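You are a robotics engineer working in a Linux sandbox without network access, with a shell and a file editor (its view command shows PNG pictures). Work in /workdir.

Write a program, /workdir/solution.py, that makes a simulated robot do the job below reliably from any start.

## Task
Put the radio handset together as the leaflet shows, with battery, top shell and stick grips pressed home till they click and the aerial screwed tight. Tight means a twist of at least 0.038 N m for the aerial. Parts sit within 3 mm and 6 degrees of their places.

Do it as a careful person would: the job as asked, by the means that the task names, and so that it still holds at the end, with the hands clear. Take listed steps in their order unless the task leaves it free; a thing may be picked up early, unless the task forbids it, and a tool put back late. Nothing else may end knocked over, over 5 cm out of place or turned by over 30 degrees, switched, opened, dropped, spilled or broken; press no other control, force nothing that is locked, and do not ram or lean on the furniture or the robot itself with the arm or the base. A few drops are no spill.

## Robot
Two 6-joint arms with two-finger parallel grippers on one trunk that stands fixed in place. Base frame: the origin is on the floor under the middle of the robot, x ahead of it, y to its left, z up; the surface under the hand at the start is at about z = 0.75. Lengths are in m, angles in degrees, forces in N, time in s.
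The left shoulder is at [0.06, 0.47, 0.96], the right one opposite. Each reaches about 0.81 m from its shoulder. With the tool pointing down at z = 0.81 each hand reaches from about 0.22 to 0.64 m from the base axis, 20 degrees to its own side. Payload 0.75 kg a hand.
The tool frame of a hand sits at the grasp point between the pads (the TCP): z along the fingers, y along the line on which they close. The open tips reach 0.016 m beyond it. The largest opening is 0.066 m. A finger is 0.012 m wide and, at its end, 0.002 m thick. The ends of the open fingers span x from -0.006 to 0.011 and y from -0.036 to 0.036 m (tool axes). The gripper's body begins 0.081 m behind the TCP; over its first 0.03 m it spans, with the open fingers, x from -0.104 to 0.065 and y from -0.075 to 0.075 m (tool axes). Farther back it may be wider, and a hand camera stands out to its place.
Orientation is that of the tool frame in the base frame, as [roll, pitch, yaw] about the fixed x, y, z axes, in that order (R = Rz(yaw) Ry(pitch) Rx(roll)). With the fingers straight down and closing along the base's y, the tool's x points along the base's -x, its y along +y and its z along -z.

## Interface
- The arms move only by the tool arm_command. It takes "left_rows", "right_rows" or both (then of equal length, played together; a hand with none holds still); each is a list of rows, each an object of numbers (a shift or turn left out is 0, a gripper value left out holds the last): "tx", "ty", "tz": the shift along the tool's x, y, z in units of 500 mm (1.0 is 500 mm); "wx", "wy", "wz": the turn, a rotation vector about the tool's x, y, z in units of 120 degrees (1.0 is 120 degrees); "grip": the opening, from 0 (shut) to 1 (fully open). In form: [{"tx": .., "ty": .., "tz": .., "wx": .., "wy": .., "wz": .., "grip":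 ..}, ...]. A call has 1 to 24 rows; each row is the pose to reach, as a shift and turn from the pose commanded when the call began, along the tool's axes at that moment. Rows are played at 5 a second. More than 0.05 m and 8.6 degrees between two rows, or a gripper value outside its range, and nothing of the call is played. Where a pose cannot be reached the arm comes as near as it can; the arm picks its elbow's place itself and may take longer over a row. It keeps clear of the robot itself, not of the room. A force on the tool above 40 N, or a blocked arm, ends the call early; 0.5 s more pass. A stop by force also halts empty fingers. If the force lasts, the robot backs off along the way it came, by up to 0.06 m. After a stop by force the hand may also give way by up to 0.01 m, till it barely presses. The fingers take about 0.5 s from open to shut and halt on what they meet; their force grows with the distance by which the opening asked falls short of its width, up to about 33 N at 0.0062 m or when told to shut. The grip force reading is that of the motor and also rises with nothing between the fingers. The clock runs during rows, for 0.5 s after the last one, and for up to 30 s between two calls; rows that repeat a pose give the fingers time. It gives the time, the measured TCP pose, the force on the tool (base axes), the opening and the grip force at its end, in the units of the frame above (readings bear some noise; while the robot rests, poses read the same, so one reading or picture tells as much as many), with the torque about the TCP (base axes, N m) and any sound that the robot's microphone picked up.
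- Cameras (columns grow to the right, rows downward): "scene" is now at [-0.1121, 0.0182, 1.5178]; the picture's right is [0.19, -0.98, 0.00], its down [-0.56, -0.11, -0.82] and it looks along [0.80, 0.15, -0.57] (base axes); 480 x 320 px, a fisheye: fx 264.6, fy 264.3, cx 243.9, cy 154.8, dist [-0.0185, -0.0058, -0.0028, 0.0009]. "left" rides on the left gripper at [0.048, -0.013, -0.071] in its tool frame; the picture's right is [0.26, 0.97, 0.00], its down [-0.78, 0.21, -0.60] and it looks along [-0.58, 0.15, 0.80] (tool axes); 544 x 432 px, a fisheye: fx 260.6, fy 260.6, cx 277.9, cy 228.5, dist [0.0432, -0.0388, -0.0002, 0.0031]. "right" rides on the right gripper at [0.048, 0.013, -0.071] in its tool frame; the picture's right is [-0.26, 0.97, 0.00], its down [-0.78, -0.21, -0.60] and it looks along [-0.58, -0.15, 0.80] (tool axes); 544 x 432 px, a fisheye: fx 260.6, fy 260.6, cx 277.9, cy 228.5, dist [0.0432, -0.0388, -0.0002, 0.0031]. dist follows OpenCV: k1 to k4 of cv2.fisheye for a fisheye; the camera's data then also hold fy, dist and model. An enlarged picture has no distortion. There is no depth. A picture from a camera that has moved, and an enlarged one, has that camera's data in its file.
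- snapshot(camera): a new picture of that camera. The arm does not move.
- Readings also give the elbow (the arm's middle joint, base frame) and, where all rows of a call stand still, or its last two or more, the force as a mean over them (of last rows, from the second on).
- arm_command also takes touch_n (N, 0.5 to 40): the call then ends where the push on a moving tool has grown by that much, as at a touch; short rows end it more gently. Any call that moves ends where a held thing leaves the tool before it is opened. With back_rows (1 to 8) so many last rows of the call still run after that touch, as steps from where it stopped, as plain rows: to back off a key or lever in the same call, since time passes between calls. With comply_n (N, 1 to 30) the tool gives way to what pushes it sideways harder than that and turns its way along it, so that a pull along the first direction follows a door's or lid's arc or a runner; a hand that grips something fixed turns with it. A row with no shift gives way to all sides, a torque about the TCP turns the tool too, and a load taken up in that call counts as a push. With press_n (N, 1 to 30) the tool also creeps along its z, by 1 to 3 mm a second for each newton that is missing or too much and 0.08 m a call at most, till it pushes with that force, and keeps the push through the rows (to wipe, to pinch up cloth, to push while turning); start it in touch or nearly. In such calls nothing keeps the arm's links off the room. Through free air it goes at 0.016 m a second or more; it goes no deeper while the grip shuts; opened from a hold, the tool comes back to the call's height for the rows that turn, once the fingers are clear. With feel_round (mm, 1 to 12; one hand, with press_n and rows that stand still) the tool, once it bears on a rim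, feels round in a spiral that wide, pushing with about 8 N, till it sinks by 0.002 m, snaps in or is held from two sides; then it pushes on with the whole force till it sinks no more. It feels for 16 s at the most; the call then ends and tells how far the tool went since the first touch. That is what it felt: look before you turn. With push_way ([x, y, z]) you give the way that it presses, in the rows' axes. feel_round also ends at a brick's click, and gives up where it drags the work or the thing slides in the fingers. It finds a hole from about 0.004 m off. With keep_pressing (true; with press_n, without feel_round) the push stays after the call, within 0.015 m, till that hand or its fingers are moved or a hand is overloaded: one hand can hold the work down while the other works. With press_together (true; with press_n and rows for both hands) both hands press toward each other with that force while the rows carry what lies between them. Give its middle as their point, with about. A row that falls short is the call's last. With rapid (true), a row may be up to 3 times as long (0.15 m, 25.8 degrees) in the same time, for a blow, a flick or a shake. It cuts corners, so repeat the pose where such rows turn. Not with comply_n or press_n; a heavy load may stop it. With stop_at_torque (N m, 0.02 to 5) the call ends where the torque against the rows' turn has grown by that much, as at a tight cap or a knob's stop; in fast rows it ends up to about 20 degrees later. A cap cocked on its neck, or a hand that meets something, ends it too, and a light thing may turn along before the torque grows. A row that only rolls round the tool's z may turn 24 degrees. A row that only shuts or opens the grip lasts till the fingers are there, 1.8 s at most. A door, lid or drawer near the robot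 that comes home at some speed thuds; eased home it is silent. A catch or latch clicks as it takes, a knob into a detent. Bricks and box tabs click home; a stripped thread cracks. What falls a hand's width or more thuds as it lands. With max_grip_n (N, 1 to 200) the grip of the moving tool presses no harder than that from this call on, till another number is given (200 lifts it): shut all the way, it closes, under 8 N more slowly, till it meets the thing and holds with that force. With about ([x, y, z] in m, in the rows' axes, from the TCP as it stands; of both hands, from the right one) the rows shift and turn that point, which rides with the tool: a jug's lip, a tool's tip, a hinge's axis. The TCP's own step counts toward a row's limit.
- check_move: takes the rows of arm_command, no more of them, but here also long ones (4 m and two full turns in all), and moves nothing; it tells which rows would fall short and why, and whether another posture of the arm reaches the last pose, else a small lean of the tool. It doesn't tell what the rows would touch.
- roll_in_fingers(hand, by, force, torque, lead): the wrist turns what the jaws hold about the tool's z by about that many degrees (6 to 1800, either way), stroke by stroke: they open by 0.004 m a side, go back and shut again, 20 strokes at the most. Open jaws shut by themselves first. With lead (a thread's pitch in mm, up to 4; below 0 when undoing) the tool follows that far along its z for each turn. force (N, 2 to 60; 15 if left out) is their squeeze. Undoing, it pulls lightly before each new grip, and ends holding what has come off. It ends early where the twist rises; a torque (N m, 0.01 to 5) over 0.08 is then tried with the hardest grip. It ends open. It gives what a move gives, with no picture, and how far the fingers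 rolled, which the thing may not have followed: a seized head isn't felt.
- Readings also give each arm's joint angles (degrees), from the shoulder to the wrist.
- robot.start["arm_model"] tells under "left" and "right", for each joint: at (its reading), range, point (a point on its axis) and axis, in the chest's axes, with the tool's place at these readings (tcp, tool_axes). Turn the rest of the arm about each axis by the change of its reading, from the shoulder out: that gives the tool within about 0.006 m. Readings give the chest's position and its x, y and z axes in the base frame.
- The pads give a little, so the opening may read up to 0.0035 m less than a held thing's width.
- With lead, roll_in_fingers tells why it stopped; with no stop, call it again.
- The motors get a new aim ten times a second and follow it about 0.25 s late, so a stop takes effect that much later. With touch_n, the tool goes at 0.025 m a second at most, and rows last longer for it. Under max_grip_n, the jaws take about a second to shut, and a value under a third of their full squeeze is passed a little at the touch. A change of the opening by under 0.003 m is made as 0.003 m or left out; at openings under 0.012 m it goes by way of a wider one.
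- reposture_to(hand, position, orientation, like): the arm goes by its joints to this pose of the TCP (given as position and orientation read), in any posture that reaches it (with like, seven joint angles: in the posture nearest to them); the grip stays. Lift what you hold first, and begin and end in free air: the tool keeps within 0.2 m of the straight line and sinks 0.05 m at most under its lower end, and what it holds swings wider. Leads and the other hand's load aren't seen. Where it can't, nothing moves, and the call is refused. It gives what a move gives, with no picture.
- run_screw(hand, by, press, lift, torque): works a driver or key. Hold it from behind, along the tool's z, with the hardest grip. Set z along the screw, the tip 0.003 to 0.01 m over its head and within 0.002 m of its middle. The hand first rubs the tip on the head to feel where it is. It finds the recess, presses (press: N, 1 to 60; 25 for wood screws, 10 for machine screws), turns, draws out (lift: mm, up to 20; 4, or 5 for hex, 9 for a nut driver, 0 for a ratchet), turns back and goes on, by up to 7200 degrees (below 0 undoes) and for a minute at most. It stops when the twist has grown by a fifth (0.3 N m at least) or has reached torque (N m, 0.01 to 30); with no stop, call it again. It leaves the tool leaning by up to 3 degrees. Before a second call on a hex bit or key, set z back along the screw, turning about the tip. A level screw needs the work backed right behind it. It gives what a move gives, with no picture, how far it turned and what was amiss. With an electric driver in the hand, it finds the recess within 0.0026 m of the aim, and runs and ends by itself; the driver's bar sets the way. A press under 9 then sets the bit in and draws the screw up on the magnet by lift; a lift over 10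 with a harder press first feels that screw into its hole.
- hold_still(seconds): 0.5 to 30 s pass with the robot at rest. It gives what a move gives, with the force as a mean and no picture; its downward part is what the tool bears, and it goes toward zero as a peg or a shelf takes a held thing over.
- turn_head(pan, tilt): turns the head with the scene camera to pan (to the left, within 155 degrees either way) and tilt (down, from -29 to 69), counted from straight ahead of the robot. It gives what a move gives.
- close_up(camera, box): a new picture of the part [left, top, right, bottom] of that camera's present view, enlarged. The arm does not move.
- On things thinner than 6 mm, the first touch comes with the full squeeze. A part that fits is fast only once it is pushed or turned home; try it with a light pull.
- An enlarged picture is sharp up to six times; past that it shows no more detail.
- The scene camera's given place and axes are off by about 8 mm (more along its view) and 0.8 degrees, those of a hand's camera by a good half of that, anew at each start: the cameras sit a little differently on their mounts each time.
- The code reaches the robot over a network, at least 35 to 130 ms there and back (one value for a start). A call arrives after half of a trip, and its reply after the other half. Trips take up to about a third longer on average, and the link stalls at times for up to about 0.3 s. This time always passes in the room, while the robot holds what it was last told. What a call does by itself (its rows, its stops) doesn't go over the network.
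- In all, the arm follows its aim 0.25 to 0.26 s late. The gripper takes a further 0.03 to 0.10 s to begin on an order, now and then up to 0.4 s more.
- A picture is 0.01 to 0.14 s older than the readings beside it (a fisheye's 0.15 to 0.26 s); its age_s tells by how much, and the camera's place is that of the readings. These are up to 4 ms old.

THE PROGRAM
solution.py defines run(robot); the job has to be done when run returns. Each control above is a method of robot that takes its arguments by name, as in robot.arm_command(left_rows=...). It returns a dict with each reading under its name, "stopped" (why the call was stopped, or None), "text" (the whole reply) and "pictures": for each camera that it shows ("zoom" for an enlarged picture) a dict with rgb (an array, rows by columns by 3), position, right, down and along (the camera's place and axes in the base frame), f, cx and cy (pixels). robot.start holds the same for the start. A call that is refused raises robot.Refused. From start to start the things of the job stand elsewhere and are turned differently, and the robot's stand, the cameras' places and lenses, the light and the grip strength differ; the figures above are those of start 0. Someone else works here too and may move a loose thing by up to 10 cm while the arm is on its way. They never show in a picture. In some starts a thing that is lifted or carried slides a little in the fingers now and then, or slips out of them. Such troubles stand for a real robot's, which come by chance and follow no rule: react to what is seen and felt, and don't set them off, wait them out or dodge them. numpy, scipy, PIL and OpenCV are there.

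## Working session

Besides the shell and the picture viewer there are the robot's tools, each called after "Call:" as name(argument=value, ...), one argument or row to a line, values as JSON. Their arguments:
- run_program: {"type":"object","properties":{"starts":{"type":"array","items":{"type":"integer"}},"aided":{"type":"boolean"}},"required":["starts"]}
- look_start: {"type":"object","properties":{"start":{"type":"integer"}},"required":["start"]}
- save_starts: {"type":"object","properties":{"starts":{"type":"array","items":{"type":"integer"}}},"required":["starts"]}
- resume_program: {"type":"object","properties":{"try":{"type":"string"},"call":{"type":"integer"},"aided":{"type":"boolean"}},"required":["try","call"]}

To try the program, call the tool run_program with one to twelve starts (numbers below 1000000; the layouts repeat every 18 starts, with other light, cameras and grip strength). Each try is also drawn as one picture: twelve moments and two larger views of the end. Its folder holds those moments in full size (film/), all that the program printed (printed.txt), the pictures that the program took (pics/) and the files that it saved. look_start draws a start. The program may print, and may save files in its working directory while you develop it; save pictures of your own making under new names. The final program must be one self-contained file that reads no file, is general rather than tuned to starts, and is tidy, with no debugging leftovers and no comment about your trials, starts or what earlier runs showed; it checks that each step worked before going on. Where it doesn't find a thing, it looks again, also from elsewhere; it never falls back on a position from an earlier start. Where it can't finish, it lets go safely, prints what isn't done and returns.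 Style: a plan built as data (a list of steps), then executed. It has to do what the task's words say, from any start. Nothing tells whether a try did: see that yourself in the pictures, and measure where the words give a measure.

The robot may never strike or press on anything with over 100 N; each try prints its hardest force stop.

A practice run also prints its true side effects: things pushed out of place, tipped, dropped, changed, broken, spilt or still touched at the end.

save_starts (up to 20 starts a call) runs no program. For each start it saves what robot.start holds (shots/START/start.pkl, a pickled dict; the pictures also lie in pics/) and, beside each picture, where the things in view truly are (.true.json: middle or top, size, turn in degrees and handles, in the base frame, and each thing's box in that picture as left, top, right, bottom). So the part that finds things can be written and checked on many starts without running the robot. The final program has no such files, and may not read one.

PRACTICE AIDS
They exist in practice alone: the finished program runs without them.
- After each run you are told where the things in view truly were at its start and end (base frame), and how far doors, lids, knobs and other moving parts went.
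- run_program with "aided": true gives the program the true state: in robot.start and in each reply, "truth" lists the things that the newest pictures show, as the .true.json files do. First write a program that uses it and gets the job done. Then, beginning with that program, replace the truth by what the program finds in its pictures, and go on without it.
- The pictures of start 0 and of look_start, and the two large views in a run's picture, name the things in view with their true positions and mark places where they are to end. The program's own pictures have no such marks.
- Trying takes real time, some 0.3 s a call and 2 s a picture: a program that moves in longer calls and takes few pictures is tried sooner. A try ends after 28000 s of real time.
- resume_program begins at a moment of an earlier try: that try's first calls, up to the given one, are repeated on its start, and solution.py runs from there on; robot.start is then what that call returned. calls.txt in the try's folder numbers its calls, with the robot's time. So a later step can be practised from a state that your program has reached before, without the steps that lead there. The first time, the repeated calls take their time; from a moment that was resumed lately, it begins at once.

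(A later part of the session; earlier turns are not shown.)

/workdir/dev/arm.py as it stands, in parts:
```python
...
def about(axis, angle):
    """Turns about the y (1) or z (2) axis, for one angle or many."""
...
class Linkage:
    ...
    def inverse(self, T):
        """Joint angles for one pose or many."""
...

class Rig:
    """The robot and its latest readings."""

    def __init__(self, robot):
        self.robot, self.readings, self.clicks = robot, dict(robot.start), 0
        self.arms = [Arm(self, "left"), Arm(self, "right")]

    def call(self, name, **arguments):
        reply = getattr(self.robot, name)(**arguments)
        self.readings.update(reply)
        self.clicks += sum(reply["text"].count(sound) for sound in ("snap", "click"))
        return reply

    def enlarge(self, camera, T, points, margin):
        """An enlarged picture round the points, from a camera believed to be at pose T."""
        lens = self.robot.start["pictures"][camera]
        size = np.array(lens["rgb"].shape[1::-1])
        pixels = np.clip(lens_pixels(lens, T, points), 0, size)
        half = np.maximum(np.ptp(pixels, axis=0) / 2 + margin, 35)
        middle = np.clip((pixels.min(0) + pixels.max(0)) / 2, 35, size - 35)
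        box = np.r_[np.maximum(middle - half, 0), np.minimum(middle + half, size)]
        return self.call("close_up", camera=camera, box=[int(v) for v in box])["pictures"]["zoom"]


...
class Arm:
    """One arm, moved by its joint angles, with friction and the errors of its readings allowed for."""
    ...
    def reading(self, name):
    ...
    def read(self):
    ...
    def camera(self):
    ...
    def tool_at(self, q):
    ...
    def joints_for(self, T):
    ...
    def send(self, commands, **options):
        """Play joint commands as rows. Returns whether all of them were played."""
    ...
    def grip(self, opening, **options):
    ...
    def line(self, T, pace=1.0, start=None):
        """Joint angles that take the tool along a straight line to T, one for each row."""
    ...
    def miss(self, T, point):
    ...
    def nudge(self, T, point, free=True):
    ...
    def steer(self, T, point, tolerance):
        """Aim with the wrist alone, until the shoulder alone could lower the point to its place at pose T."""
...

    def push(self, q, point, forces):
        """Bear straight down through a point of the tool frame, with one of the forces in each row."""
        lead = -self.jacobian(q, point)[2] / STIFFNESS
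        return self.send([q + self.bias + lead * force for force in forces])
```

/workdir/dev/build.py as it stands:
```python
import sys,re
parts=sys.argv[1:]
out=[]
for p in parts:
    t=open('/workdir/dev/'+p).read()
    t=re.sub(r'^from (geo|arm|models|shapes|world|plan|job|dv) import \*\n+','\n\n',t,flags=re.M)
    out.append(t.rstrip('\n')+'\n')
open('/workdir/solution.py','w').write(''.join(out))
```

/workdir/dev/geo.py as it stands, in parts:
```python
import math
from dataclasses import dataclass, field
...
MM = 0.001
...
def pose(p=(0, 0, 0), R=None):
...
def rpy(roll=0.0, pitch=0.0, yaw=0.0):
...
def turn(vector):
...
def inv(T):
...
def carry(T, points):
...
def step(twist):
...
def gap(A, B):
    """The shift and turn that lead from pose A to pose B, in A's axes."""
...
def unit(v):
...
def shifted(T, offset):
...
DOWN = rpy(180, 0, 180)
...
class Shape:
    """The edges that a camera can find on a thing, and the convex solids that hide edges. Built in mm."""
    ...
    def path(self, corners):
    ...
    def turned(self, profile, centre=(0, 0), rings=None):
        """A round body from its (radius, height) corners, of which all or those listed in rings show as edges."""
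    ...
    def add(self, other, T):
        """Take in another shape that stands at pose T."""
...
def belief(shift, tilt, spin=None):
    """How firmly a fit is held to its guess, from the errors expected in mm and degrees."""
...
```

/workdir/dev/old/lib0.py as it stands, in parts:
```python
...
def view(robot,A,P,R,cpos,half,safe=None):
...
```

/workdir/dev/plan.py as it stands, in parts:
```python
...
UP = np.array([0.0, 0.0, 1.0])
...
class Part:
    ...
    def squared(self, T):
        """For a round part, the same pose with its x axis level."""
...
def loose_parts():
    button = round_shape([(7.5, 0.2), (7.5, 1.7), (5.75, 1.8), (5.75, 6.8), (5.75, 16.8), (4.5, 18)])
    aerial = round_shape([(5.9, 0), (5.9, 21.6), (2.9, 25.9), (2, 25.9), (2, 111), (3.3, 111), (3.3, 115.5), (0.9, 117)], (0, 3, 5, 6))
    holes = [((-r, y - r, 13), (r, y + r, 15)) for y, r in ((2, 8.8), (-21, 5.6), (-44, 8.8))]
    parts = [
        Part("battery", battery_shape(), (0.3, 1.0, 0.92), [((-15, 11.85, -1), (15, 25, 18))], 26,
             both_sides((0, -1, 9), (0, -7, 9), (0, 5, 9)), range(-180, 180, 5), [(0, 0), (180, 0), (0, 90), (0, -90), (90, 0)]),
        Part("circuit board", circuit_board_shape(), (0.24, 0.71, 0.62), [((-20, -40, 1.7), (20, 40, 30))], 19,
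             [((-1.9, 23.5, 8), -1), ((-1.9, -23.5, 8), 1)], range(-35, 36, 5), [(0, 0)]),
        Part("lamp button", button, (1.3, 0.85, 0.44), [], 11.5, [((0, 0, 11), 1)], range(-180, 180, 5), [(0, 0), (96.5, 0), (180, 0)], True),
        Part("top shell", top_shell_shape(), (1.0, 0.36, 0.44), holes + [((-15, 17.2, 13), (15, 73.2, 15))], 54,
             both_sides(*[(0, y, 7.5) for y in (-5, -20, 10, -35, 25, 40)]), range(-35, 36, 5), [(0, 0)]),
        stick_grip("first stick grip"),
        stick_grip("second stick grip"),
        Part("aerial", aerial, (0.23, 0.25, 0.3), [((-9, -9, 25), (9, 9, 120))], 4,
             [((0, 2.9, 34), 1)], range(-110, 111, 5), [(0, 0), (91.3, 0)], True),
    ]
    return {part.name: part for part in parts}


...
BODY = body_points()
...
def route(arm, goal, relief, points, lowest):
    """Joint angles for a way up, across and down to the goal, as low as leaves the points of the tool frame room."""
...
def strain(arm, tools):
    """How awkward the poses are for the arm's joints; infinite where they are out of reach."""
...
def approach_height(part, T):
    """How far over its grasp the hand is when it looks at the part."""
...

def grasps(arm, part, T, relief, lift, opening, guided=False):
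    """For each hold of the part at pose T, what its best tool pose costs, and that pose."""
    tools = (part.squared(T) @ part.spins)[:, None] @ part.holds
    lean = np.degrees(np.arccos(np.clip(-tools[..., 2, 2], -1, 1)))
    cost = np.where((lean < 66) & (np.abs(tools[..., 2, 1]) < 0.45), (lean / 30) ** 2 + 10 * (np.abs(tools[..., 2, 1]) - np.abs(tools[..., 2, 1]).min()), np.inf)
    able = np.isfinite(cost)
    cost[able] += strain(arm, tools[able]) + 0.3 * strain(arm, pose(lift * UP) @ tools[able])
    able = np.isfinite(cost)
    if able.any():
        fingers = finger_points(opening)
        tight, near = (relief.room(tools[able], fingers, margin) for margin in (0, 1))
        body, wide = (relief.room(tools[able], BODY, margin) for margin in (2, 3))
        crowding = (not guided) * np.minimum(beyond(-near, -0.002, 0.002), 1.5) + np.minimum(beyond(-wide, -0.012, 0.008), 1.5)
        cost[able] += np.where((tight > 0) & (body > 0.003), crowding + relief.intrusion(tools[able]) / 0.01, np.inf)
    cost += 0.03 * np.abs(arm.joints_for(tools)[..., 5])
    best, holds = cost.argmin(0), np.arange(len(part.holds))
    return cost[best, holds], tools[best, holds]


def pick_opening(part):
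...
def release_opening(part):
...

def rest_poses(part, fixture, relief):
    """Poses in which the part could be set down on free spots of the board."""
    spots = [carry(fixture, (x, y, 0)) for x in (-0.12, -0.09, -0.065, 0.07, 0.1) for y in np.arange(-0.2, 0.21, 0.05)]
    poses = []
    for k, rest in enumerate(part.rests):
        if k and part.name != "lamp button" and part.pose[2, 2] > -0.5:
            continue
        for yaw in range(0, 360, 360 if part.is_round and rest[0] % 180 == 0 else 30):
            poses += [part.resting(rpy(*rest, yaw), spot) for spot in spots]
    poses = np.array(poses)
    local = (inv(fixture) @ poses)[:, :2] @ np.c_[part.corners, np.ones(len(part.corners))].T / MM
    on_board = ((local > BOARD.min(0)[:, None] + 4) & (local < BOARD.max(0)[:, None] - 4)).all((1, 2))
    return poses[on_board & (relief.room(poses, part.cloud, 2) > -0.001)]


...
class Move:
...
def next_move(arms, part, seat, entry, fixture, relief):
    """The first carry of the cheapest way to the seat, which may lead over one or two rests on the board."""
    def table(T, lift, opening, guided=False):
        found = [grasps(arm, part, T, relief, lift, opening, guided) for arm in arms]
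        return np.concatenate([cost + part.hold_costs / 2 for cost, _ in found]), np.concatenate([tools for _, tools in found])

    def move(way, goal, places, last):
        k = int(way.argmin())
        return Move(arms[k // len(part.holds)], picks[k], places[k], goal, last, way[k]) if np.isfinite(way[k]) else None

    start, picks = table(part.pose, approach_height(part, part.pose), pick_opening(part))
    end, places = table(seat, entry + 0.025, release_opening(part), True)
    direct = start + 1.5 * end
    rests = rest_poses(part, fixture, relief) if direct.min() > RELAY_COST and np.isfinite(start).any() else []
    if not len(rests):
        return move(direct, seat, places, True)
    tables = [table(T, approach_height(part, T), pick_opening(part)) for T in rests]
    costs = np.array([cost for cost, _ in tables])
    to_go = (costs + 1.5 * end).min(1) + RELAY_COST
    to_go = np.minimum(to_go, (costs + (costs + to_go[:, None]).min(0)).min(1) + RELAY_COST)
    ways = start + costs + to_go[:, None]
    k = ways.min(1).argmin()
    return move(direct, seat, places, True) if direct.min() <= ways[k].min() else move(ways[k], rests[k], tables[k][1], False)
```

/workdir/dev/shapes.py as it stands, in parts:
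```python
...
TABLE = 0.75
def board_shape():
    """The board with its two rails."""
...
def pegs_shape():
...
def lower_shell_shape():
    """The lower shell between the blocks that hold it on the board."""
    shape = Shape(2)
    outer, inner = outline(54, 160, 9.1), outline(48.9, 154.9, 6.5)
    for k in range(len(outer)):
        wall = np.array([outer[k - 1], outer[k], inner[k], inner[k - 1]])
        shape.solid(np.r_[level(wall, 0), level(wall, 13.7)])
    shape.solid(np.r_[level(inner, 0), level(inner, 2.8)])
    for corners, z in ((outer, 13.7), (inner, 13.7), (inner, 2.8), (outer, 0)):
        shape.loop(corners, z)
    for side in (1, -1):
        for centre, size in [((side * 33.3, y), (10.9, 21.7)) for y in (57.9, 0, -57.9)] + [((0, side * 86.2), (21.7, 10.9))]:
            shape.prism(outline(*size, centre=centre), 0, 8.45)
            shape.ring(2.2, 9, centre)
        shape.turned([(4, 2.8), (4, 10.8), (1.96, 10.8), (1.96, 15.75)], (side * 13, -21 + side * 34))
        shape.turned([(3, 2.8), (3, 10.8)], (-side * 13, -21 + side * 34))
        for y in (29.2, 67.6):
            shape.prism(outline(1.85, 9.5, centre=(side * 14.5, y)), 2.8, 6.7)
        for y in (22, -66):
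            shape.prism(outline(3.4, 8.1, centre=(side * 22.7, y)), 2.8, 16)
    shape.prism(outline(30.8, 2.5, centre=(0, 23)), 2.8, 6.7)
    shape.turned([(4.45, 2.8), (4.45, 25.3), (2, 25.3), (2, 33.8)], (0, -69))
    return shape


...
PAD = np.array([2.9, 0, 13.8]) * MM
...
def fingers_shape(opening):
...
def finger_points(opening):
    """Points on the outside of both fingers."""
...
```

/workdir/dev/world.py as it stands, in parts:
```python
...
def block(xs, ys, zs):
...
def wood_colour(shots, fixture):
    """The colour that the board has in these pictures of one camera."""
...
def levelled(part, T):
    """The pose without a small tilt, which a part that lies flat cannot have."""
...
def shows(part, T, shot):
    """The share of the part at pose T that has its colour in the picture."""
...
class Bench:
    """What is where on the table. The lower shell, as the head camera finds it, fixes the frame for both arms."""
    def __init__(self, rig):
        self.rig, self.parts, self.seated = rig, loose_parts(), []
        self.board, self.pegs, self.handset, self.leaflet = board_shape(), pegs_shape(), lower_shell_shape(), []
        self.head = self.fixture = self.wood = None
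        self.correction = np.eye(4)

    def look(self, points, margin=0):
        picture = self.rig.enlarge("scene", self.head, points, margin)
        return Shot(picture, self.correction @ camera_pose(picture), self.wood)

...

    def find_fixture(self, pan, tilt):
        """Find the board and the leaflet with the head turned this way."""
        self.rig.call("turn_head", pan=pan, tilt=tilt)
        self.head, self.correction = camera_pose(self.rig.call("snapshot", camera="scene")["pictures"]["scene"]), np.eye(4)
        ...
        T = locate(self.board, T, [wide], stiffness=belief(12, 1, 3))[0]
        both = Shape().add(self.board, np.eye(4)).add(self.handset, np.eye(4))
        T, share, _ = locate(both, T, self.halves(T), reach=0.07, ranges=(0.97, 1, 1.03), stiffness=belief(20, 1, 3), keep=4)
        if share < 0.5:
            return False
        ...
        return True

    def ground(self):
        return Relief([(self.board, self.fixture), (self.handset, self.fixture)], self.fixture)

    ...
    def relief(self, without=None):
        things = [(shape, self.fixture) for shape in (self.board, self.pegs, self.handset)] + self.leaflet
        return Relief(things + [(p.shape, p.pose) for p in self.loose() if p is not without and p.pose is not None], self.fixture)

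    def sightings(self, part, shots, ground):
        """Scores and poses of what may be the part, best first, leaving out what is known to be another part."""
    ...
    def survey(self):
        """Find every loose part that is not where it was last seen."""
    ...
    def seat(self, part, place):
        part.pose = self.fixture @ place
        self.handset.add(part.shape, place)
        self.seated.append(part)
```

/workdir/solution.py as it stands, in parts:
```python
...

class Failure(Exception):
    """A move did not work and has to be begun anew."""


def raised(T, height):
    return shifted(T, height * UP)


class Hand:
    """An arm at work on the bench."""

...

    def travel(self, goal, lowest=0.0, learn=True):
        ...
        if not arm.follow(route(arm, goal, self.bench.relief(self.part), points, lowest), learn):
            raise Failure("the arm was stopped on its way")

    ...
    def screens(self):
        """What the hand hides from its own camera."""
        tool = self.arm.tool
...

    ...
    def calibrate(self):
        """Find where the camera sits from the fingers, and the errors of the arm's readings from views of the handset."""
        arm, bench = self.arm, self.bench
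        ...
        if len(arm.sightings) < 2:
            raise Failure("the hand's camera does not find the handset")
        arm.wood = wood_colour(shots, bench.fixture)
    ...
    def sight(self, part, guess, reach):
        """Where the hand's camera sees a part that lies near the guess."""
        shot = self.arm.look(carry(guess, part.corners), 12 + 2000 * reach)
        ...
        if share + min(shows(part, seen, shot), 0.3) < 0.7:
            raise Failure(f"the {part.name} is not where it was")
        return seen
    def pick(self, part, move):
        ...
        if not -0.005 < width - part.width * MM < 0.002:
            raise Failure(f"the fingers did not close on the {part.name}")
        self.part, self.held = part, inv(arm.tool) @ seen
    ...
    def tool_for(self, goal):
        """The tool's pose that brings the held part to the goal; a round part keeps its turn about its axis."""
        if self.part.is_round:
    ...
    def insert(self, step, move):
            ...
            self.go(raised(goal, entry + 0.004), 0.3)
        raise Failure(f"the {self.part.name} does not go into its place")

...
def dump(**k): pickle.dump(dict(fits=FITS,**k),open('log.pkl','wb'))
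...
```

```bash
cd /workdir/dev; cp job.py job_old.py; python3 - <<'E'
a=open('arm.py').read()
a=a.replace('''class Rig:
    """The robot and its latest readings."""
''','''class Failure(Exception):
    """A move did not work and has to be begun anew."""


class Rig:
    """The robot and its latest readings."""
''')
a=a.replace('''        reply = getattr(self.robot, name)(**arguments)
''','''        try:
            reply = getattr(self.robot, name)(**arguments)
        except self.robot.Refused as refusal:
            raise Failure(f"the robot refused a call ({refusal})")
''')
a=a.replace('''    def push(self, q, point, forces):''','''    def spin(self, angle):
        """Turn the last joint alone to this angle, in degrees."""
        q = self.linkage.inverse(self.aim)
        q[5] = math.radians(angle)
        if not self.send([q]):
            self.send([q])

    def relax(self):
        self.send([self.q + self.bias] * 2)

    def push(self, q, point, forces):''')
open('arm.py','w').write(a)

p=open('plan.py').read()
p=p.replace('''def grasps(arm, part, T, relief, lift, opening, guided=False):
    """For each hold of the part at pose T, what its best tool pose costs, and that pose."""
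    tools = (part.squared(T) @ part.spins)[:, None] @ part.holds
''','''def grasps(arm, part, holds, T, relief, lift, opening, guided=False):
    """For each of the holds of the part at pose T, what its best tool pose costs, and that pose."""
    tools = (part.squared(T) @ part.spins)[:, None] @ holds
''').replace('''    best, holds = cost.argmin(0), np.arange(len(part.holds))
    return cost[best, holds], tools[best, holds]
''','''    best = cost.argmin(0), np.arange(len(holds))
    return cost[best], tools[best]
''').replace("grasps(arm, part, T, relief, lift, opening, guided) for","grasps(arm, part, part.holds, T, relief, lift, opening, guided) for")
p=p.replace('''def rest_poses(part, fixture, relief):
    """Poses in which the part could be set down on free spots of the board."""''','''def rest_poses(part, fixture, relief):
    """Poses in which the part could be set down on free spots of the board. An upright part stays upright."""''')
p=p.replace('''    for k, rest in enumerate(part.rests):
        if k and part.name != "lamp button" and part.pose[2, 2] > -0.5:
            continue
''','''    for rest in part.rests[:1] if part.pose[2, 2] > 0.9 else part.rests:
''')
p=p.replace('''    costs = np.array([cost for cost, _ in tables])
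''','''    costs = np.array([cost for cost, _ in tables]) + 0.5 * (rests[:, 2:3, 2] < 0.9)
''')
open('plan.py','w').write(p)

w=open('world.py').read()
w=w.replace('''        self.rig, self.parts, self.seated = rig, loose_parts(), []
        self.board, self.pegs, self.handset, self.leaflet = board_shape(), pegs_shape(), lower_shell_shape(), []
''','''        self.rig, self.parts, self.seated = rig, loose_parts(), {}
        self.board, self.pegs, self.shell, self.leaflet = board_shape(), pegs_shape(), lower_shell_shape(), []
''')
w=w.replace('''    def look(self, points, margin=0):''','''    def handset(self, without=None):
        """The shape of the handset as far as it is put together."""
        shape = Shape().add(self.shell, np.eye(4))
        for part, place in self.seated.items():
            if part is not without:
                shape.add(part.shape, place)
        return shape

    def look(self, points, margin=0):''')
w=w.replace('''    def find_fixture(self, pan, tilt):''','''    def outskirts(self):
        return [self.look(block(xs, (y, y + 0.35), (TABLE,))) for xs in ((0.2, 0.5), (0.45, 0.75)) for y in (-0.62, -0.32, -0.02, 0.28)]

    def find_fixture(self, pan, tilt):''')
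w=w.replace("Shape().add(self.board, np.eye(4)).add(self.handset, np.eye(4))","self.handset().add(self.board, np.eye(4))")
w=w.replace("(self.handset, self.fixture)], self.fixture)","(self.handset(), self.fixture)], self.fixture)").replace("(self.board, self.pegs, self.handset)]","(self.board, self.pegs, self.handset(without))]")
w=w.replace('''        part.pose = self.fixture @ place
        self.handset.add(part.shape, place)
        self.seated.append(part)
''','''        part.pose, self.seated[part] = self.fixture @ place, place
''')
open('world.py','w').write(w)
s=open('shapes.py').read()
s=s.replace("(2, 25.3), (2, 33.8)], (0, -69))","(2, 25.3), (2, 33.8), (1.2, 35)], (0, -69), rings=(0, 1, 2, 3))")
open('shapes.py','w').write(s)
E
cat > job.py <<'E'
from world import *


# ---------------------------------------------------------------- the plan

@dataclass
class Step:
    """One step of the leaflet. Lengths are in mm."""
    part: str
    action: str             # lay, click or screw
    seat: tuple             # where the middle of the part's underside belongs, in the lower shell's axes
    entry: float            # how far over the seat the part first meets the handset
    top: tuple = None       # where the fingertips press or turn it, in its own axes
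    spread: float = 0.0     # how far apart the fingertips are then

    @property
    def place(self):
        return pose(np.array(self.seat) * MM)


PLAN = [
    Step("battery", "click", (0, 48.5, 2.8), 4.5, (0, -2, 17), 10),
    Step("circuit board", "lay", (0, -21, 10.8), 5.9),
    Step("lamp button", "lay", (0, -21, 14.9), 6.2),
    Step("top shell", "click", (0, 0, 13.7), 9.3, (0, -21, 13.6), 36),
    Step("first stick grip", "click", (0, 2, 31), 9, (0, 0, 18), 3),
    Step("second stick grip", "click", (0, -44, 31), 9, (0, 0, 18), 3),
    Step("aerial", "lay", (0, -69, 32.5), 3),
    Step("aerial", "screw", (0, -69, 28.5), 4, (0, 0, 112.5), 18),
]


# ---------------------------------------------------------------- handling

DITHERS = np.array([(0, 0, 0), (0, 0, 0), (1, 0, 0), (-1, 0, 0), (0, 1, 0), (0, -1, 0), (0, 0, 0), (0, 0, 0)]) * 0.6 * MM
TIP = np.array([3.2, 0, 17]) * MM
ON_AXIS = PAD * (0, 1, 1)


def raised(T, height):
    return shifted(T, height * UP)


def astray(part, seat, T):
    """How far the part at pose T is beside and over its seat, and by how many degrees it is turned."""
    off = gap(seat, T)
    angle = math.acos(min(seat[:3, 2] @ T[:3, 2], 1)) if part.is_round else np.linalg.norm(off[3:])
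    return np.linalg.norm(off[:2]), off[2], math.degrees(angle)


class Hand:
    """An arm at work on the bench."""

    def __init__(self, arm, bench):
        self.arm, self.bench = arm, bench
        self.rest = pose((0.23, 0.49 if arm.side == "left" else -0.49, 1.05), DOWN)
        self.part = self.held = None
        self.handset = None

    # ------------------------------------------------------------ moving

    def travel(self, goal, lowest=0.0, learn=True):
        arm = self.arm
        points = np.r_[BODY, finger_points(arm.opening), carry(self.held, self.part.cloud) if self.part else np.zeros((0, 3))]
        if not arm.follow(route(arm, goal, self.bench.relief(self.part), points, lowest), learn):
            raise Failure("the arm was stopped on its way")

    def go(self, goal, pace=0.3):
        if not self.arm.follow(self.arm.line(goal, pace)):
            raise Failure("the arm was stopped on its way")

    def settle(self, goal, point, tolerance):
        self.go(goal, 0.25)
        for _ in range(3):
            if np.linalg.norm(self.arm.miss(goal, point)) > tolerance:
                self.arm.nudge(goal, point)

    def park(self):
        if np.linalg.norm(gap(self.arm.tool, self.rest)[:3]) > 0.05:
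            self.travel(self.rest, 0.95, learn=False)

    def postures(self, target, spin):
        """Turns of the tool that lean more and more toward the shoulder, with the last joint at about spin."""
        outward = unit((target - self.arm.linkage.shoulder) * (1, 1, 0))
        heading = math.degrees(math.atan2(outward[1], outward[0]))
        return [rpy(yaw=heading) @ rpy(0, -lean, 0) @ rpy(yaw=spin) @ DOWN for lean in range(0, 50, 2)]

    def overhead(self, target, point, spin=0):
        """The cost and the tool's pose for bringing a point of the tool frame to the target as upright as can be."""
        tools = np.array([pose(target - R @ point, R) for R in self.postures(target, spin)])
        costs = strain(self.arm, tools) + strain(self.arm, raised(np.eye(4), 0.015) @ tools) + (np.arange(len(tools)) / 4) ** 2
        return costs.min(), tools[costs.argmin()]

    def viewpoint(self, target, distance, spin=0, slant=-0.35):
        """The easiest pose for the arm from which its camera has the target in view."""
        point = carry(self.arm.mount, distance * unit((0, slant, 1)))
        tools = np.array([pose(target - R @ point, R) for R in self.postures(target, spin)])
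        return tools[(strain(self.arm, tools) + 0.04 * np.arange(len(tools))).argmin()]

    # ------------------------------------------------------------ looking

    def screens(self):
        """What the hand hides from its own camera."""
        tool = self.arm.tool
        return [(fingers_shape(self.arm.reading("width") + 0.001), tool, 0.001)] + ([(self.part.shape, tool @ self.held, 0.001)] if self.part else [])

    def calibrate(self):
        """Find where the camera sits from the fingers, and the errors of the arm's readings from views of the handset."""
        arm, bench = self.arm, self.bench
        arm.opening, shots = 0.03, []
        for spin, distance in ((0, 0.24), (75, 0.2), (-75, 0.2), (0, 0.18)):
            self.travel(self.viewpoint(carry(bench.fixture, (0, 0, 0.01)), distance, spin), 0.93)
            if not arm.sightings:
                self.find_fingers()
            shot = arm.look(carry(bench.fixture, block((-0.06, 0.06), (-0.11, 0.11), (0,))), 20)
            seen, share, _ = locate(bench.handset(), bench.fixture, [shot], self.screens(), 0.035, (-5, -2.5, 0, 2.5, 5), (0.94, 1, 1.06), belief(20, 4))
            if share > 0.4:
                arm.calibrate(seen, bench.fixture)
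                shot.T = bench.fixture @ inv(seen) @ shot.T
                shots.append(shot)
        if len(arm.sightings) < 2:
            raise Failure("the hand's camera does not find the handset")
        arm.wood, self.handset = wood_colour(shots, bench.fixture), bench.fixture

    def find_fingers(self):
        arm = self.arm
        fingers, tool = fingers_shape(arm.reading("width")), arm.tool
        shot = arm.look(carry(tool, fingers.points), 25)
        seen, share, _ = locate(fingers, tool, [shot], reach=0.012, stiffness=belief(5, 0.4))
        if share > 0.4:
            arm.mount = inv(seen) @ shot.T

    def scan(self, part, spot):
        """Look for the part round a spot of the table."""
        self.travel(self.viewpoint(spot, 0.26), 0.95)
        shot = self.arm.look(spot + block((-0.12, 0.12), (-0.12, 0.12), (0,)))
        self.bench.find(part, [shot], self.arm.look)

    def sight(self, part, guess, reach):
        """Where the hand's camera sees a part that lies near the guess."""
        shot = self.arm.look(carry(guess, part.corners), 12 + 2000 * reach)
        rolls = (0,) if part.is_round and abs(guess[2, 2]) > 0.9 else (-6, 0, 6)
        seen, share, _ = locate(part.shape, guess, [shot], self.screens(), reach, rolls, (0.94, 1, 1.06), belief((15, 15, 6), 3 if part.overhangs else 0.2, 10))
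        rivals = self.bench.sightings(part, [shot], self.bench.ground()) if reach > 0.01 and len(part.rests) > 1 else []
        for score, T in rivals[:1]:
            if score > max(0.45, share * 0.9) and T[:3, 2] @ seen[:3, 2] < 0.8:
                part.pose = part.squared(levelled(part, T))
                raise Failure(f"the {part.name} lies otherwise than it seemed")
        if share + min(shows(part, seen, shot), 0.3) < 0.7:
            part.pose = None
            raise Failure(f"the {part.name} is not where it was")
        return seen

    def regard(self, shot):
        """Find where the held part is in the fingers."""
        part, tool, fingers = self.part, self.arm.tool, self.screens()[:1]
        fit = locate(part.shape, tool @ self.held, [shot], fingers, 0.004, stiffness=belief((1, 2, 2), 3))
        if fit[1] < 0.55:
            swings = [tool @ pose(PAD, rpy(0, angle)) @ pose(-PAD) @ self.held for angle in (0, -10, 10, -22, 22)]
            fit = max([fit] + [locate(part.shape, T, [shot], fingers, 0.012, stiffness=belief((1, 6, 6), 8)) for T in swings], key=lambda f: f[1])
        if fit[1] < 0.35 or not self.holding():
            raise Failure(f"the {part.name} has slipped in the fingers")
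        self.held = inv(tool) @ fit[0]

    def find_handset(self, shot, screens, reach, without=None):
        for reach in (reach, 0.02):
            seen, share, _ = locate(self.bench.handset(without), self.handset, [shot], screens, reach, stiffness=belief(5, 1.5))
            if share > 0.4:
                self.handset = seen
                return
        raise Failure("the hand's camera does not find the handset")

    def watch(self, step, reach=0.003):
        """From one picture, where the held part is in the fingers and where the handset is. Returns how far astray the part is."""
        arm = self.arm
        around = carry(self.handset @ step.place, block((-0.04, 0.04), (-0.045, 0.045), (0,)))
        shot = arm.look(np.r_[carry(arm.tool @ self.held, self.part.corners), around], 10)
        self.regard(shot)
        self.find_handset(shot, self.screens(), reach)
        return astray(self.part, self.handset @ step.place, arm.tool @ self.held)

    def check(self, part, step):
        """How far astray the part is that lies in or near its seat."""
        seat = self.handset @ step.place
        shot = self.arm.look(carry(seat, np.r_[part.corners, block((-0.04, 0.04), (-0.045, 0.045), (0,))]), 10)
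        self.find_handset(shot, self.screens() + [(part.shape, seat, 0.001)], 0.006, part)
        seat, screens = self.handset @ step.place, self.screens() + [(self.bench.handset(part), self.handset, -0.0005)]
        seen, share, _ = locate(part.shape, seat, [shot], screens, 0.006, stiffness=belief((0.3, 0.3, 4) if part.is_round else 3, 3))
        return astray(part, seat, seen) if share > 0.35 else (np.inf,) * 3

    def inspect(self, part, step, spin=0):
        """Check the part from the side."""
        self.travel(self.viewpoint(carry(self.bench.fixture @ step.place, part.centre), 0.17, spin, 0.1), 0.9)
        return self.check(part, step)

    # ------------------------------------------------------------ carrying

    def holding(self):
        return self.part is not None and self.arm.reading("width") > 0.0012

    def pick(self, part, move):
        arm = self.arm
        hold, height = inv(part.pose) @ move.pick, approach_height(part, part.pose)
        arm.opening = pick_opening(part)
        self.travel(raised(move.pick, height), 0.93)
        seen = self.sight(part, part.pose, 0.02)
        for lower in (height - 0.018, 0.015) if height > 0.06 else (height - 0.018,):
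            self.go(raised(seen @ hold, lower), 0.4)
            seen = self.sight(part, seen, 0.005)
        self.settle(seen @ hold, PAD, 0.0012)
        if not -0.005 < arm.grip(0) - part.width * MM < 0.002:
            part.pose = None
            arm.grip(pick_opening(part))
            raise Failure(f"the fingers did not close on the {part.name}")
        self.part, self.held, part.pose = part, inv(arm.tool) @ seen, seen
        if part.is_round:
            across = self.held[1, :3]
            self.held = self.held @ pose(R=about(2, math.atan2(across[1], across[0])))
        self.go(raised(arm.tool, height))

    def tool_for(self, goal):
        """The tool's pose that brings the held part to the goal; a round part keeps its turn about its axis."""
        if self.part.is_round:
            now = self.arm.tool @ self.held
            goal = pose(goal[:3, 3], turn(np.cross(now[:3, 2], goal[:3, 2])) @ now[:3, :3])
        tool = goal @ inv(self.held)
        room = self.bench.relief(self.part).room(tool, finger_points(self.arm.reading("width")), 0)
        if room < -0.003 or not np.isfinite(strain(self.arm, tool)) or abs(self.arm.joints_for(tool)[5] - self.arm.q[5]) > 1:
            raise Failure(f"the {self.part.name} is held too awkwardly")
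        return tool

    def release(self):
        part, arm = self.part, self.arm
        part.pose = part.squared(arm.tool @ self.held)
        arm.grip(release_opening(part))
        self.part = self.held = None
        self.go(raised(arm.tool, approach_height(part, part.pose)))

    def set_down(self, goal, place):
        arm = self.arm
        self.travel(raised(place, 0.02))
        self.regard(arm.look(carry(arm.tool @ self.held, self.part.corners), 20))
        tool, point = self.tool_for(goal), carry(self.held, self.part.centre)
        self.go(raised(tool, 0.004))
        arm.lower(point, 0.0015 - arm.miss(tool, point)[2])
        self.release()

    def put_aside(self):
        """Set the held part down on the board, just as it is held."""
        part, relief = self.part, self.bench.relief(self.part)
        rests = rest_poses(part, self.bench.fixture, relief)
        found = [grasps(self.arm, part, inv(self.held)[None], T, relief, 0.04, release_opening(part)) for T in rests]
        cost, goal, place = min(((c[0], T, tools[0]) for T, (c, tools) in zip(rests, found)), key=lambda f: f[0], default=(np.inf,) * 3)
        if not np.isfinite(cost):
            raise Failure(f"there is no room to set the {part.name} down")
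        self.set_down(goal, place)

    def drop_low(self):
        """Let go of whatever is held, just over the near side of the board."""
        arm = self.arm
        tool = self.overhead(carry(self.bench.fixture, (-0.09, 0, 0)), TIP)[1]
        points = np.r_[finger_points(arm.opening), carry(self.held, self.part.cloud)]
        self.travel(raised(tool, 0.004 - self.bench.relief(self.part).room(tool, points, 1)))
        self.release()

    def clear_away(self):
        """Leave things safe after a failure, and take the hand out of the way."""
        arm, part = self.arm, self.part
        arm.relax()
        for let_go in (self.put_aside, self.drop_low):
            with contextlib.suppress(Failure):
                if self.holding():
                    let_go()
        if part:
            part.pose, self.part, self.held = None, None, None
        if arm.opening < 0.003:
            arm.grip(arm.reading("width") + 0.012)
        for _ in range(3):
            with contextlib.suppress(Failure):
                self.park()

    # ------------------------------------------------------------ fitting

    def push_till_click(self, point, forces):
        """Bear down harder and harder until it clicks or the hand gives way."""
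        arm, q, clicks = self.arm, self.arm.q, self.arm.rig.clicks
        for force in forces:
            if not arm.push(q, point, [force] * 3) or arm.rig.clicks > clicks or arm.miss(arm.tool_at(q), point)[2] > 0.005:
                break
        arm.relax()

    def insert(self, step, move):
        """Bring the held part into its seat. Returns whether it clicked."""
        arm, entry, clicks = self.arm, step.entry * MM, self.arm.rig.clicks
        self.travel(raised(move.place, entry + 0.02))
        for height, reach in ((0.008, 0.012), (0.004, 0.004)):
            self.watch(step, reach)
            self.go(raised(self.tool_for(self.handset @ step.place), entry + height))
        for dither in DITHERS:
            self.watch(step)
            goal, point = shifted(self.tool_for(self.handset @ step.place), dither), self.held[:3, 3]
            arm.steer(raised(goal, entry - 0.0005), point, 0.0004)
            arm.lower(point, -arm.miss(raised(goal, entry - 0.003), point)[2])
            if arm.miss(goal, point)[2] < 0.0015 - entry:
                arm.push(arm.q, point, [6, 9, 9])
            if arm.miss(goal, point)[2] > 0.0012 - entry:
                arm.nudge(goal, point, False)
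            beside, over, _ = self.watch(step)
            if beside < 0.002 and over < entry - 0.0015 or beside < 0.0012 and step.action == "click":
                if arm.rig.clicks == clicks:
                    self.push_till_click(point, (12, 16, 20, 24, 28) if step.action == "click" else (8,))
                beside, over, _ = self.watch(step)
                if arm.rig.clicks > clicks or beside < 0.002 and over < (entry - 0.0015 if step.action == "click" else 0.0018):
                    return arm.rig.clicks > clicks
            self.go(raised(goal, entry + 0.004))
        raise Failure(f"the {self.part.name} does not go into its place")

    def press_home(self, part, step):
        """Press on a part that lies in its guides with the fingertips. Returns whether it clicked."""
        arm, clicks = self.arm, self.arm.rig.clicks
        holds = np.array([pose(np.array(step.top) * MM, rpy(lean) @ rpy(yaw=side) @ DOWN) @ pose(-TIP) for side in (-90, 90) for lean in range(-30, 31, 5)])
        costs, tools = grasps(arm, part, holds, self.handset @ step.place, self.bench.relief(part), 0.02, step.spread * MM, True)
        hold, arm.opening = inv(self.handset @ step.place) @ tools[costs.argmin()], step.spread * MM
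        self.travel(raised(tools[costs.argmin()], 0.025))
        over = min(self.check(part, step)[1], step.entry * MM)
        self.settle(raised(self.handset @ step.place @ hold, over + 0.003), TIP, 0.001)
        arm.lower(TIP, 0.004)
        self.push_till_click(TIP, range(12, 41, 4))
        self.go(raised(arm.tool, 0.04))
        return arm.rig.clicks > clicks

    def centre_on(self, part, step, height):
        """Bring the last joint's axis onto the top of a part that stands this high over its seat."""
        arm, top = self.arm, np.array(step.top) * MM
        guess = raised(self.handset @ step.place, height)
        tool = self.overhead(carry(guess, top), ON_AXIS)[1]
        arm.opening = step.spread * MM
        self.travel(raised(tool, 0.015))
        shot = arm.look(carry(guess, np.r_[part.corners, block((-0.04, 0.04), (-0.03, 0.06), (-0.02,))]), 10)
        self.find_handset(shot, self.screens() + [(part.shape, guess, 0.002)], 0.006, part)
        guess = raised(self.handset @ step.place, height)
        seen, share, _ = locate(part.shape, guess, [shot], self.screens(), 0.004, stiffness=belief((1, 1, 0.1), 1.5))
        if share < 0.4:
            raise Failure(f"the {part.name} is not on its stud")
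        self.settle(shifted(tool, carry(seen, top) - carry(tool, ON_AXIS)), ON_AXIS, 0.0009)

    def screw(self, part, step, height, strokes):
        """Turn the part by its top in half turns. Once it is tight, the fingers slip round it."""
        arm = self.arm
        self.centre_on(part, step, height)
        for _ in range(strokes + 3):
            arm.spin(-90)
            width = arm.grip(0)
            if width > 0.004:
                arm.spin(90)
                strokes -= 1
            arm.grip(step.spread * MM)
            if not strokes:
                arm.spin(0)
                return self.go(raised(arm.tool, 0.02))
            if width <= 0.004:
                arm.lower(ON_AXIS, 0.003 if width < 0.0012 else -0.003, True)
        raise Failure(f"the fingers do not get hold of the {part.name}")


# ---------------------------------------------------------------- the job

class Job:
    ATTEMPTS = 8

    def __init__(self, robot):
        self.rig = Rig(robot)
        self.bench = Bench(self.rig)
        self.hands = {arm: Hand(arm, self.bench) for arm in self.rig.arms}
        self.clicked = set()

    def prepare(self):
        """Take the hands out of the view and find the board."""
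        for hand in self.hands.values():
            hand.arm.follow(hand.arm.line(hand.rest), False)
        if not any(self.bench.find_fixture(pan, tilt) for pan, tilt in ((0, 52), (8, 46), (-8, 57), (0, 40))):
            raise Failure("the board with the lower shell is not to be found")

    def park(self, but=None):
        for hand in self.hands.values():
            if hand is not but:
                hand.park()

    def ready(self, hand):
        self.park(but=hand)
        if hand.handset is None:
            hand.calibrate()
        return hand

    def nearest(self, target):
        """The hand that gets over the target most easily."""
        return self.ready(min(self.hands.values(), key=lambda hand: hand.overhead(target, ON_AXIS)[0] + (hand.handset is None)))

    def find(self, part):
        """Look for the part with the head, then farther out, then with the hands."""
        bench = self.bench
        self.park()
        bench.survey()
        if part.pose is None:
            bench.find(part, bench.outskirts(), bench.look)
        for y in (0, -0.18, 0.18, -0.36):
            for x in (0.05, -0.13):
                if part.pose is None:
                    spot = carry(bench.fixture, (x, y, 0))
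                    self.nearest(spot).scan(part, spot)
        if part.pose is None:
            raise Failure(f"the {part.name} is not to be found")

    def bring(self, part, step):
        """Carry the part to its seat, if need be by way of rests on the board. Returns the hand that is over it."""
        bench, seat = self.bench, self.bench.fixture @ step.place
        for _ in range(4):
            self.find(part)
            if np.linalg.norm(carry(part.pose, part.centre) - carry(seat, part.centre)) < 0.015:
                hand = self.nearest(seat[:3, 3])
                beside, over, angle = hand.inspect(part, step)
                if beside < 0.002 and over < (step.entry * MM if step.action == "click" else 0.002) and angle < 7:
                    return hand
            move = next_move(self.rig.arms, part, seat, step.entry * MM, bench.fixture, bench.relief(part))
            if move is None:
                part.pose = None
                raise Failure(f"no hand can take the {part.name} where it lies")
            hand = self.ready(self.hands[move.arm])
            hand.pick(part, move)
            if move.last:
                clicks = self.rig.clicks
                try:
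                    hand.insert(step, move)
                finally:
                    if self.rig.clicks > clicks:
                        self.clicked.add(part)
                hand.release()
                return hand
            hand.set_down(move.goal, move.place)
        raise Failure(f"the {part.name} cannot be brought to its place")

    def confirm(self, hand, part, step):
        """Make sure by sight that the part is in its seat, from up to three sides."""
        for spin in (None, 0, 70):
            beside, over, angle = hand.check(part, step) if spin is None else hand.inspect(part, step, spin)
            if beside < 0.002 and abs(over) < 0.002 and angle < 4:
                return self.bench.seat(part, step.place)
        part.pose = None
        raise Failure(f"the {part.name} does not sit in its place")

    def lay(self, part, step):
        self.confirm(self.bring(part, step), part, step)

    def click(self, part, step):
        hand = self.nearest(carry(self.bench.fixture, step.place[:3, 3])) if part in self.clicked else self.bring(part, step)
        if part not in self.clicked and not hand.press_home(part, step):
            raise Failure(f"the {part.name} does not click home")
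        self.clicked.add(part)
        self.confirm(hand, part, step)

    def screw(self, part, step):
        """Turn the part down until it is seen to be home, then on for two more turns, with the fingers slipping."""
        hand = self.nearest(carry(self.bench.fixture @ step.place, np.array(step.top) * MM))
        hand.screw(part, step, 0.75 * step.entry * MM, 4)
        hand.screw(part, step, 0.25 * step.entry * MM, 4)
        beside, over, _ = hand.inspect(part, step)
        if not (beside < 0.002 and over < 0.0015):
            raise Failure(f"the {part.name} does not screw down")
        hand.screw(part, step, 0, 4)
        self.confirm(hand, part, step)

    def carry_out(self, step):
        """Do one step, beginning it anew after each failure. Returns what went wrong last, if it stays undone."""
        for _ in range(self.ATTEMPTS):
            try:
                return getattr(self, step.action)(self.bench.parts[step.part], step)
            except Failure as failure:
                trouble = str(failure)
                print(f"{step.action} {step.part}: {trouble}")
                for hand in self.hands.values():
                    hand.clear_away()
        return trouble


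def run(robot):
    job, remaining = Job(robot), list(PLAN)
    try:
        job.prepare()
        while remaining and not job.carry_out(remaining[0]):
            remaining.pop(0)
        for hand in job.hands.values():
            hand.clear_away()
    except Failure as failure:
        print(failure)
    print("Not done: " + ", ".join(f"{step.action} {step.part}" for step in remaining) if remaining else "The handset is put together.")
E
sed -i 's/^import math$/import contextlib\nimport math/' geo.py
cat > dbg.py <<'E'
import pickle,time,sys,traceback
np.set_printoptions(precision=1,suppress=True,linewidth=200)
FITS=[]; OUT=open('log.txt','w'); RIG=[None]
def say(*a): print('%6.1f'%(RIG[0].readings['time'] if RIG[0] else 0),*a,file=OUT,flush=True)
def g6(A,B): return gap(A,B)*([1e3]*3+[57.3]*3)
def pack(s): return {k:(list(v) if isinstance(v,list) else v) for k,v in vars(s).items()}
_locate=locate
def locate(shape,T,shots,screens=(),*a,**k):
    r=_locate(shape,T,shots,screens,*a,**k); who=sys._getframe(1).f_code.co_name
    s=shots[0]; FITS.append(dict(who=who,shape=pack(shape),guess=T,fit=r[0],share=r[1],screens=[(pack(a),b,c) for a,b,c in screens],rgb=cv2.imencode('.png',s.rgb)[1],f=s.f,cx=s.centre[0],cy=s.centre[1],T=s.T.copy(),time=RIG[0].readings['time']))
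    if who not in('regard','find_handset','<listcomp>'): say('  fit',len(FITS)-1,who,'%.2f'%r[1],g6(T,r[0]))
    return r
_call=Rig.call
def call(self,name,**k):
    RIG[0]=self; r=_call(self,name,**k)
    extra=[l for l in r['text'].split('\n') if any(w in l.lower() for w in('sound','click','thud','crack','stop','short','heard','roll'))]
    if extra: say('  TEXT',name,' / '.join(extra)[:200])
    return r
Rig.call=call
def wrap(cls,name,f):
    old=getattr(cls,name)
    def new(self,*a,**k):
        r=old(self,*a,**k); f(self,r,*a,**k); return r
    setattr(cls,name,new)
def before(cls,name,f):
    old=getattr(cls,name)
    def new(self,*a,**k):
        f(self,*a,**k); return old(self,*a,**k)
    setattr(cls,name,new)
def truth(*names):
    if 'truth' not in RIG[0].readings: return
    T=RIG[0].call('snapshot',camera='scene')['truth']; T=T['things'] if isinstance(T,dict) else T
    say('  TRUTH',[(o['name'][:6],o['centre'],o.get('yaw'),o.get('tilt')) for o in T if any(n[-6:] in o['name'] for n in names)])
A3=lambda r:'%.1f %.1f %.1f'%(r[0]*1e3,r[1]*1e3,r[2])
wrap(Arm,'nudge',lambda s,r,T,p,*a:say('    n' if not a else '    d',s.miss(T,p)*1e3))
wrap(Arm,'push',lambda s,r,q,p,f:say('    push',f[-1],r,(carry(s.tool,p)-carry(s.tool_at(q),p))*1e3,'F',np.array(s.reading('wrist_force'))))
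wrap(Arm,'grip',lambda s,r,o,**k:o or say('  grip %.1f -> %.1f  %.1f N'%(o*1e3,r*1e3,s.reading('grip_force'))))
wrap(Hand,'watch',lambda s,r,st,*a:say('  watch',len(FITS)-2,'%.2f %.2f'%(FITS[-2]['share'],FITS[-1]['share']),g6(s.handset@st.place,s.arm.tool@s.held),'in hand',s.held[:3,3]*1e3))
wrap(Hand,'check',lambda s,r,*a:say('  CHECK',A3(r),'handset %.2f'%FITS[-2]['share']))
wrap(Bench,'find',lambda s,r,p,*a:say(' find',p.name,r and ((inv(s.fixture)@p.pose)[:3,3]*1e3,Rotation.from_matrix(p.pose[:3,:3]).as_euler('xyz',degrees=True))))
lean=lambda T:'%.0f'%np.degrees(np.arccos(np.clip(-T[2,2],-1,1)))
before(Hand,'pick',lambda s,p,m:say(' MOVE',s.arm.side,m.last,'%.1f'%m.cost,'lean',lean(m.pick),lean(m.place)))
for n in('set_down','put_aside','drop_low','press_home','scan','inspect','screw','calibrate'): before(Hand,n,lambda s,*a,n=n:say(' >>',n,s.arm.side))
before(Hand,'screw',lambda s,*a:truth('aerial')); wrap(Hand,'screw',lambda s,r,*a:truth('aerial'))
before(Job,'carry_out',lambda s,st:say('=====',st.action,st.part))
wrap(Bench,'seat',lambda s,r,p,*a:truth(p.name,'lower shell'))
_init=Failure.__init__
def _f(self,*a): _init(self,*a); say('  FAILURE',*a,'@',sys._getframe(1).f_code.co_name,sys._getframe(2).f_code.co_name,sys._getframe(3).f_code.co_name)
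Failure.__init__=_f
_follow=Arm.follow
def follow(s,path,free=True):
    q=s.q; r=_follow(s,path,free)
    say('      J',s.side[0],'plan',(path[-1]-q)*1e3,'err',(s.q-path[-1])*1e3,'b',s.bias*1e3,'f',s.friction*1e3,int(free)); return r
Arm.follow=follow
wrap(Arm,'lower',lambda s,r,p,dd,*a:say('    lower %.1f short %.1f'%(dd*1e3,r*1e3)))
_run=run
def run(robot):
    try: _run(robot)
    except Exception: say(traceback.format_exc()[-1200:]); print('CRASH')
    finally: pickle.dump(dict(fits=FITS),open('log.pkl','wb'))
E
cat > b <<'E'
#!/bin/sh
cd /workdir/dev; python3 build.py geo.py shapes.py arm.py plan.py world.py job.py "$@"; cd /tmp; python3 -c "exec(open('/workdir/solution.py').read())"
E
cat > /workdir/dev/l <<'E'
#!/bin/sh
# brief log
for d in /workdir/runs/$1*; do echo "## $d"; grep -E "=====|FAILURE|TEXT|MOVE|>>|CHECK|TRUTH|Error|File" $d/log.txt | grep -v "heard: snap$" | cut -c1-${2:-150}; done
E
chmod +x b l; ./b dbg.py; wc -l ../solution.py
```

```text
1782 ../solution.py
```

Call:
run_program(
  starts=[0,1],
  aided=true,
)

```text
start 0: the program ran to its end; ended at 1248 s after 657 calls; force stops 1, the hardest at 40 N; side effects: none; picture: runs/028_start0/film.png
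truly, at the start (base frame, m): circuit board middle [0.4, 0.27, 0.786], turned -90.0 degrees; lamp button middle [0.435, 0.037, 0.773], turned -41.0 degrees; block battery middle [0.47, 0.216, 0.773], turned 151.0 degrees; top shell middle [0.279, 0.073, 0.771], turned -97.0 degrees; stick grip middle [0.365, -0.207, 0.759], turned -38.0 degrees; stick grip middle [0.25, -0.073, 0.773], turned 30.0 degrees; aerial middle [0.325, -0.122, 0.822], turned -90.0 degrees; lower shell middle [0.365, 0.1, 0.781], turned -90.0 degrees; handset job board middle [0.355, 0.1, 0.761], turned -90.0 degrees; plush flower middle [0.592, -0.099, 0.768]; artificial plant middle [0.583, 0.034, 0.781], turned -129.0 degrees; striped plush pig middle [0.684, -0.101, 0.776]; drive stick middle [0.712, -0.154, 0.787], turned to -0.0 degrees (shut 0.0, open 25.0); radio handset leaflet middle [0.638, 0.502, 0.883], turned -89.0 degrees
truly, at the end (base frame, m): circuit board middle [0.366, 0.078, 0.789], turned -90.0 degrees; lamp button middle [0.366, 0.078, 0.788], turned -38.0 degrees; block battery middle [0.365, 0.149, 0.776], turned -90.0 degrees; top shell middle [0.365, 0.1, 0.785], turned -90.0 degrees; stick grip middle [0.366, 0.055, 0.805], turned -146.0 degrees; stick grip middle [0.366, 0.101, 0.805], turned 59.0 degrees; aerial middle [0.365, 0.031, 0.853], turned -176.0 degrees
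truly, parts that move: drive stick turns from 0 (shut) to 25 (open) degrees: -0 at the start, -0 to -0 on the way, -0 at the end; front wheels turns from 0 (shut) to 360 (open) degrees: 0 at the start, 0 to 0 on the way, 0 at the end; rear wheels turns from 0 (shut) to 360 (open) degrees: 0 at the start, 0 to 0 on the way, 0 at the end
click top shell: the hand's camera does not find the handset
click top shell: the hand's camera does not find the handset
screw aerial: the aerial is not on its stud
screw aerial: the fingers do not get hold of the aerial
screw aerial: the arm was stopped on its way
screw aerial: the fingers do not get hold of the aerial
screw aerial: the aerial is not on its stud
screw aerial: the fingers do not get hold of the aerial
screw aerial: the fingers do not get hold of the aerial
screw aerial: the fingers do not get hold of the aerial
Not done: screw aerial

start 1: the program ran to its end; ended at 380 s after 205 calls; force stops 0; side effects: none; picture: runs/028_start1/film.png
truly, at the start (base frame, m): circuit board middle [0.4, 0.17, 0.786], turned -90.0 degrees; lamp button middle [0.501, 0.084, 0.756], turned 88.0 degrees; block battery middle [0.305, 0.21, 0.773], turned 31.0 degrees; top shell middle [0.407, -0.226, 0.771], turned -75.0 degrees; stick grip middle [0.245, 0.173, 0.773], turned -68.0 degrees; stick grip middle [0.269, -0.134, 0.773], turned -164.0 degrees; aerial middle [0.325, -0.222, 0.822], turned -90.0 degrees; lower shell middle [0.365, 0.0, 0.781], turned -90.0 degrees; handset job board middle [0.355, 0.0, 0.761], turned -90.0 degrees; radio handset leaflet middle [0.612, 0.369, 0.883], turned -91.0 degrees; artificial plant middle [0.583, -0.066, 0.781], turned -129.0 degrees; plush flower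 middle [0.592, -0.199, 0.768]; striped plush pig middle [0.684, -0.201, 0.776]; plush puppy middle [0.74, -0.069, 0.768]
truly, at the end (base frame, m): circuit board middle [0.365, -0.021, 0.789], turned -90.0 degrees; lamp button middle [0.501, 0.084, 0.756], turned 88.0 degrees; block battery middle [0.365, 0.049, 0.776], turned -90.0 degrees; top shell middle [0.407, -0.226, 0.771], turned -76.0 degrees; stick grip middle [0.245, 0.173, 0.773], turned -68.0 degrees; stick grip middle [0.269, -0.134, 0.773], turned -164.0 degrees; aerial middle [0.325, -0.222, 0.822], turned -90.0 degrees; radio handset leaflet middle [0.612, 0.369, 0.883], turned -91.0 degrees
lay lamp button: the lamp button is not where it was
lay lamp button: the lamp button is not where it was
lay lamp button: the lamp button is not where it was
lay lamp button: the lamp button is not where it was
lay lamp button: the lamp button is not where it was
lay lamp button: the lamp button is not where it was
lay lamp button: the lamp button is not where it was
lay lamp button: the lamp button is not where it was
Not done: lay lamp button, click top shell, click first stick grip, click second stick grip, lay aerial, screw aerial
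```

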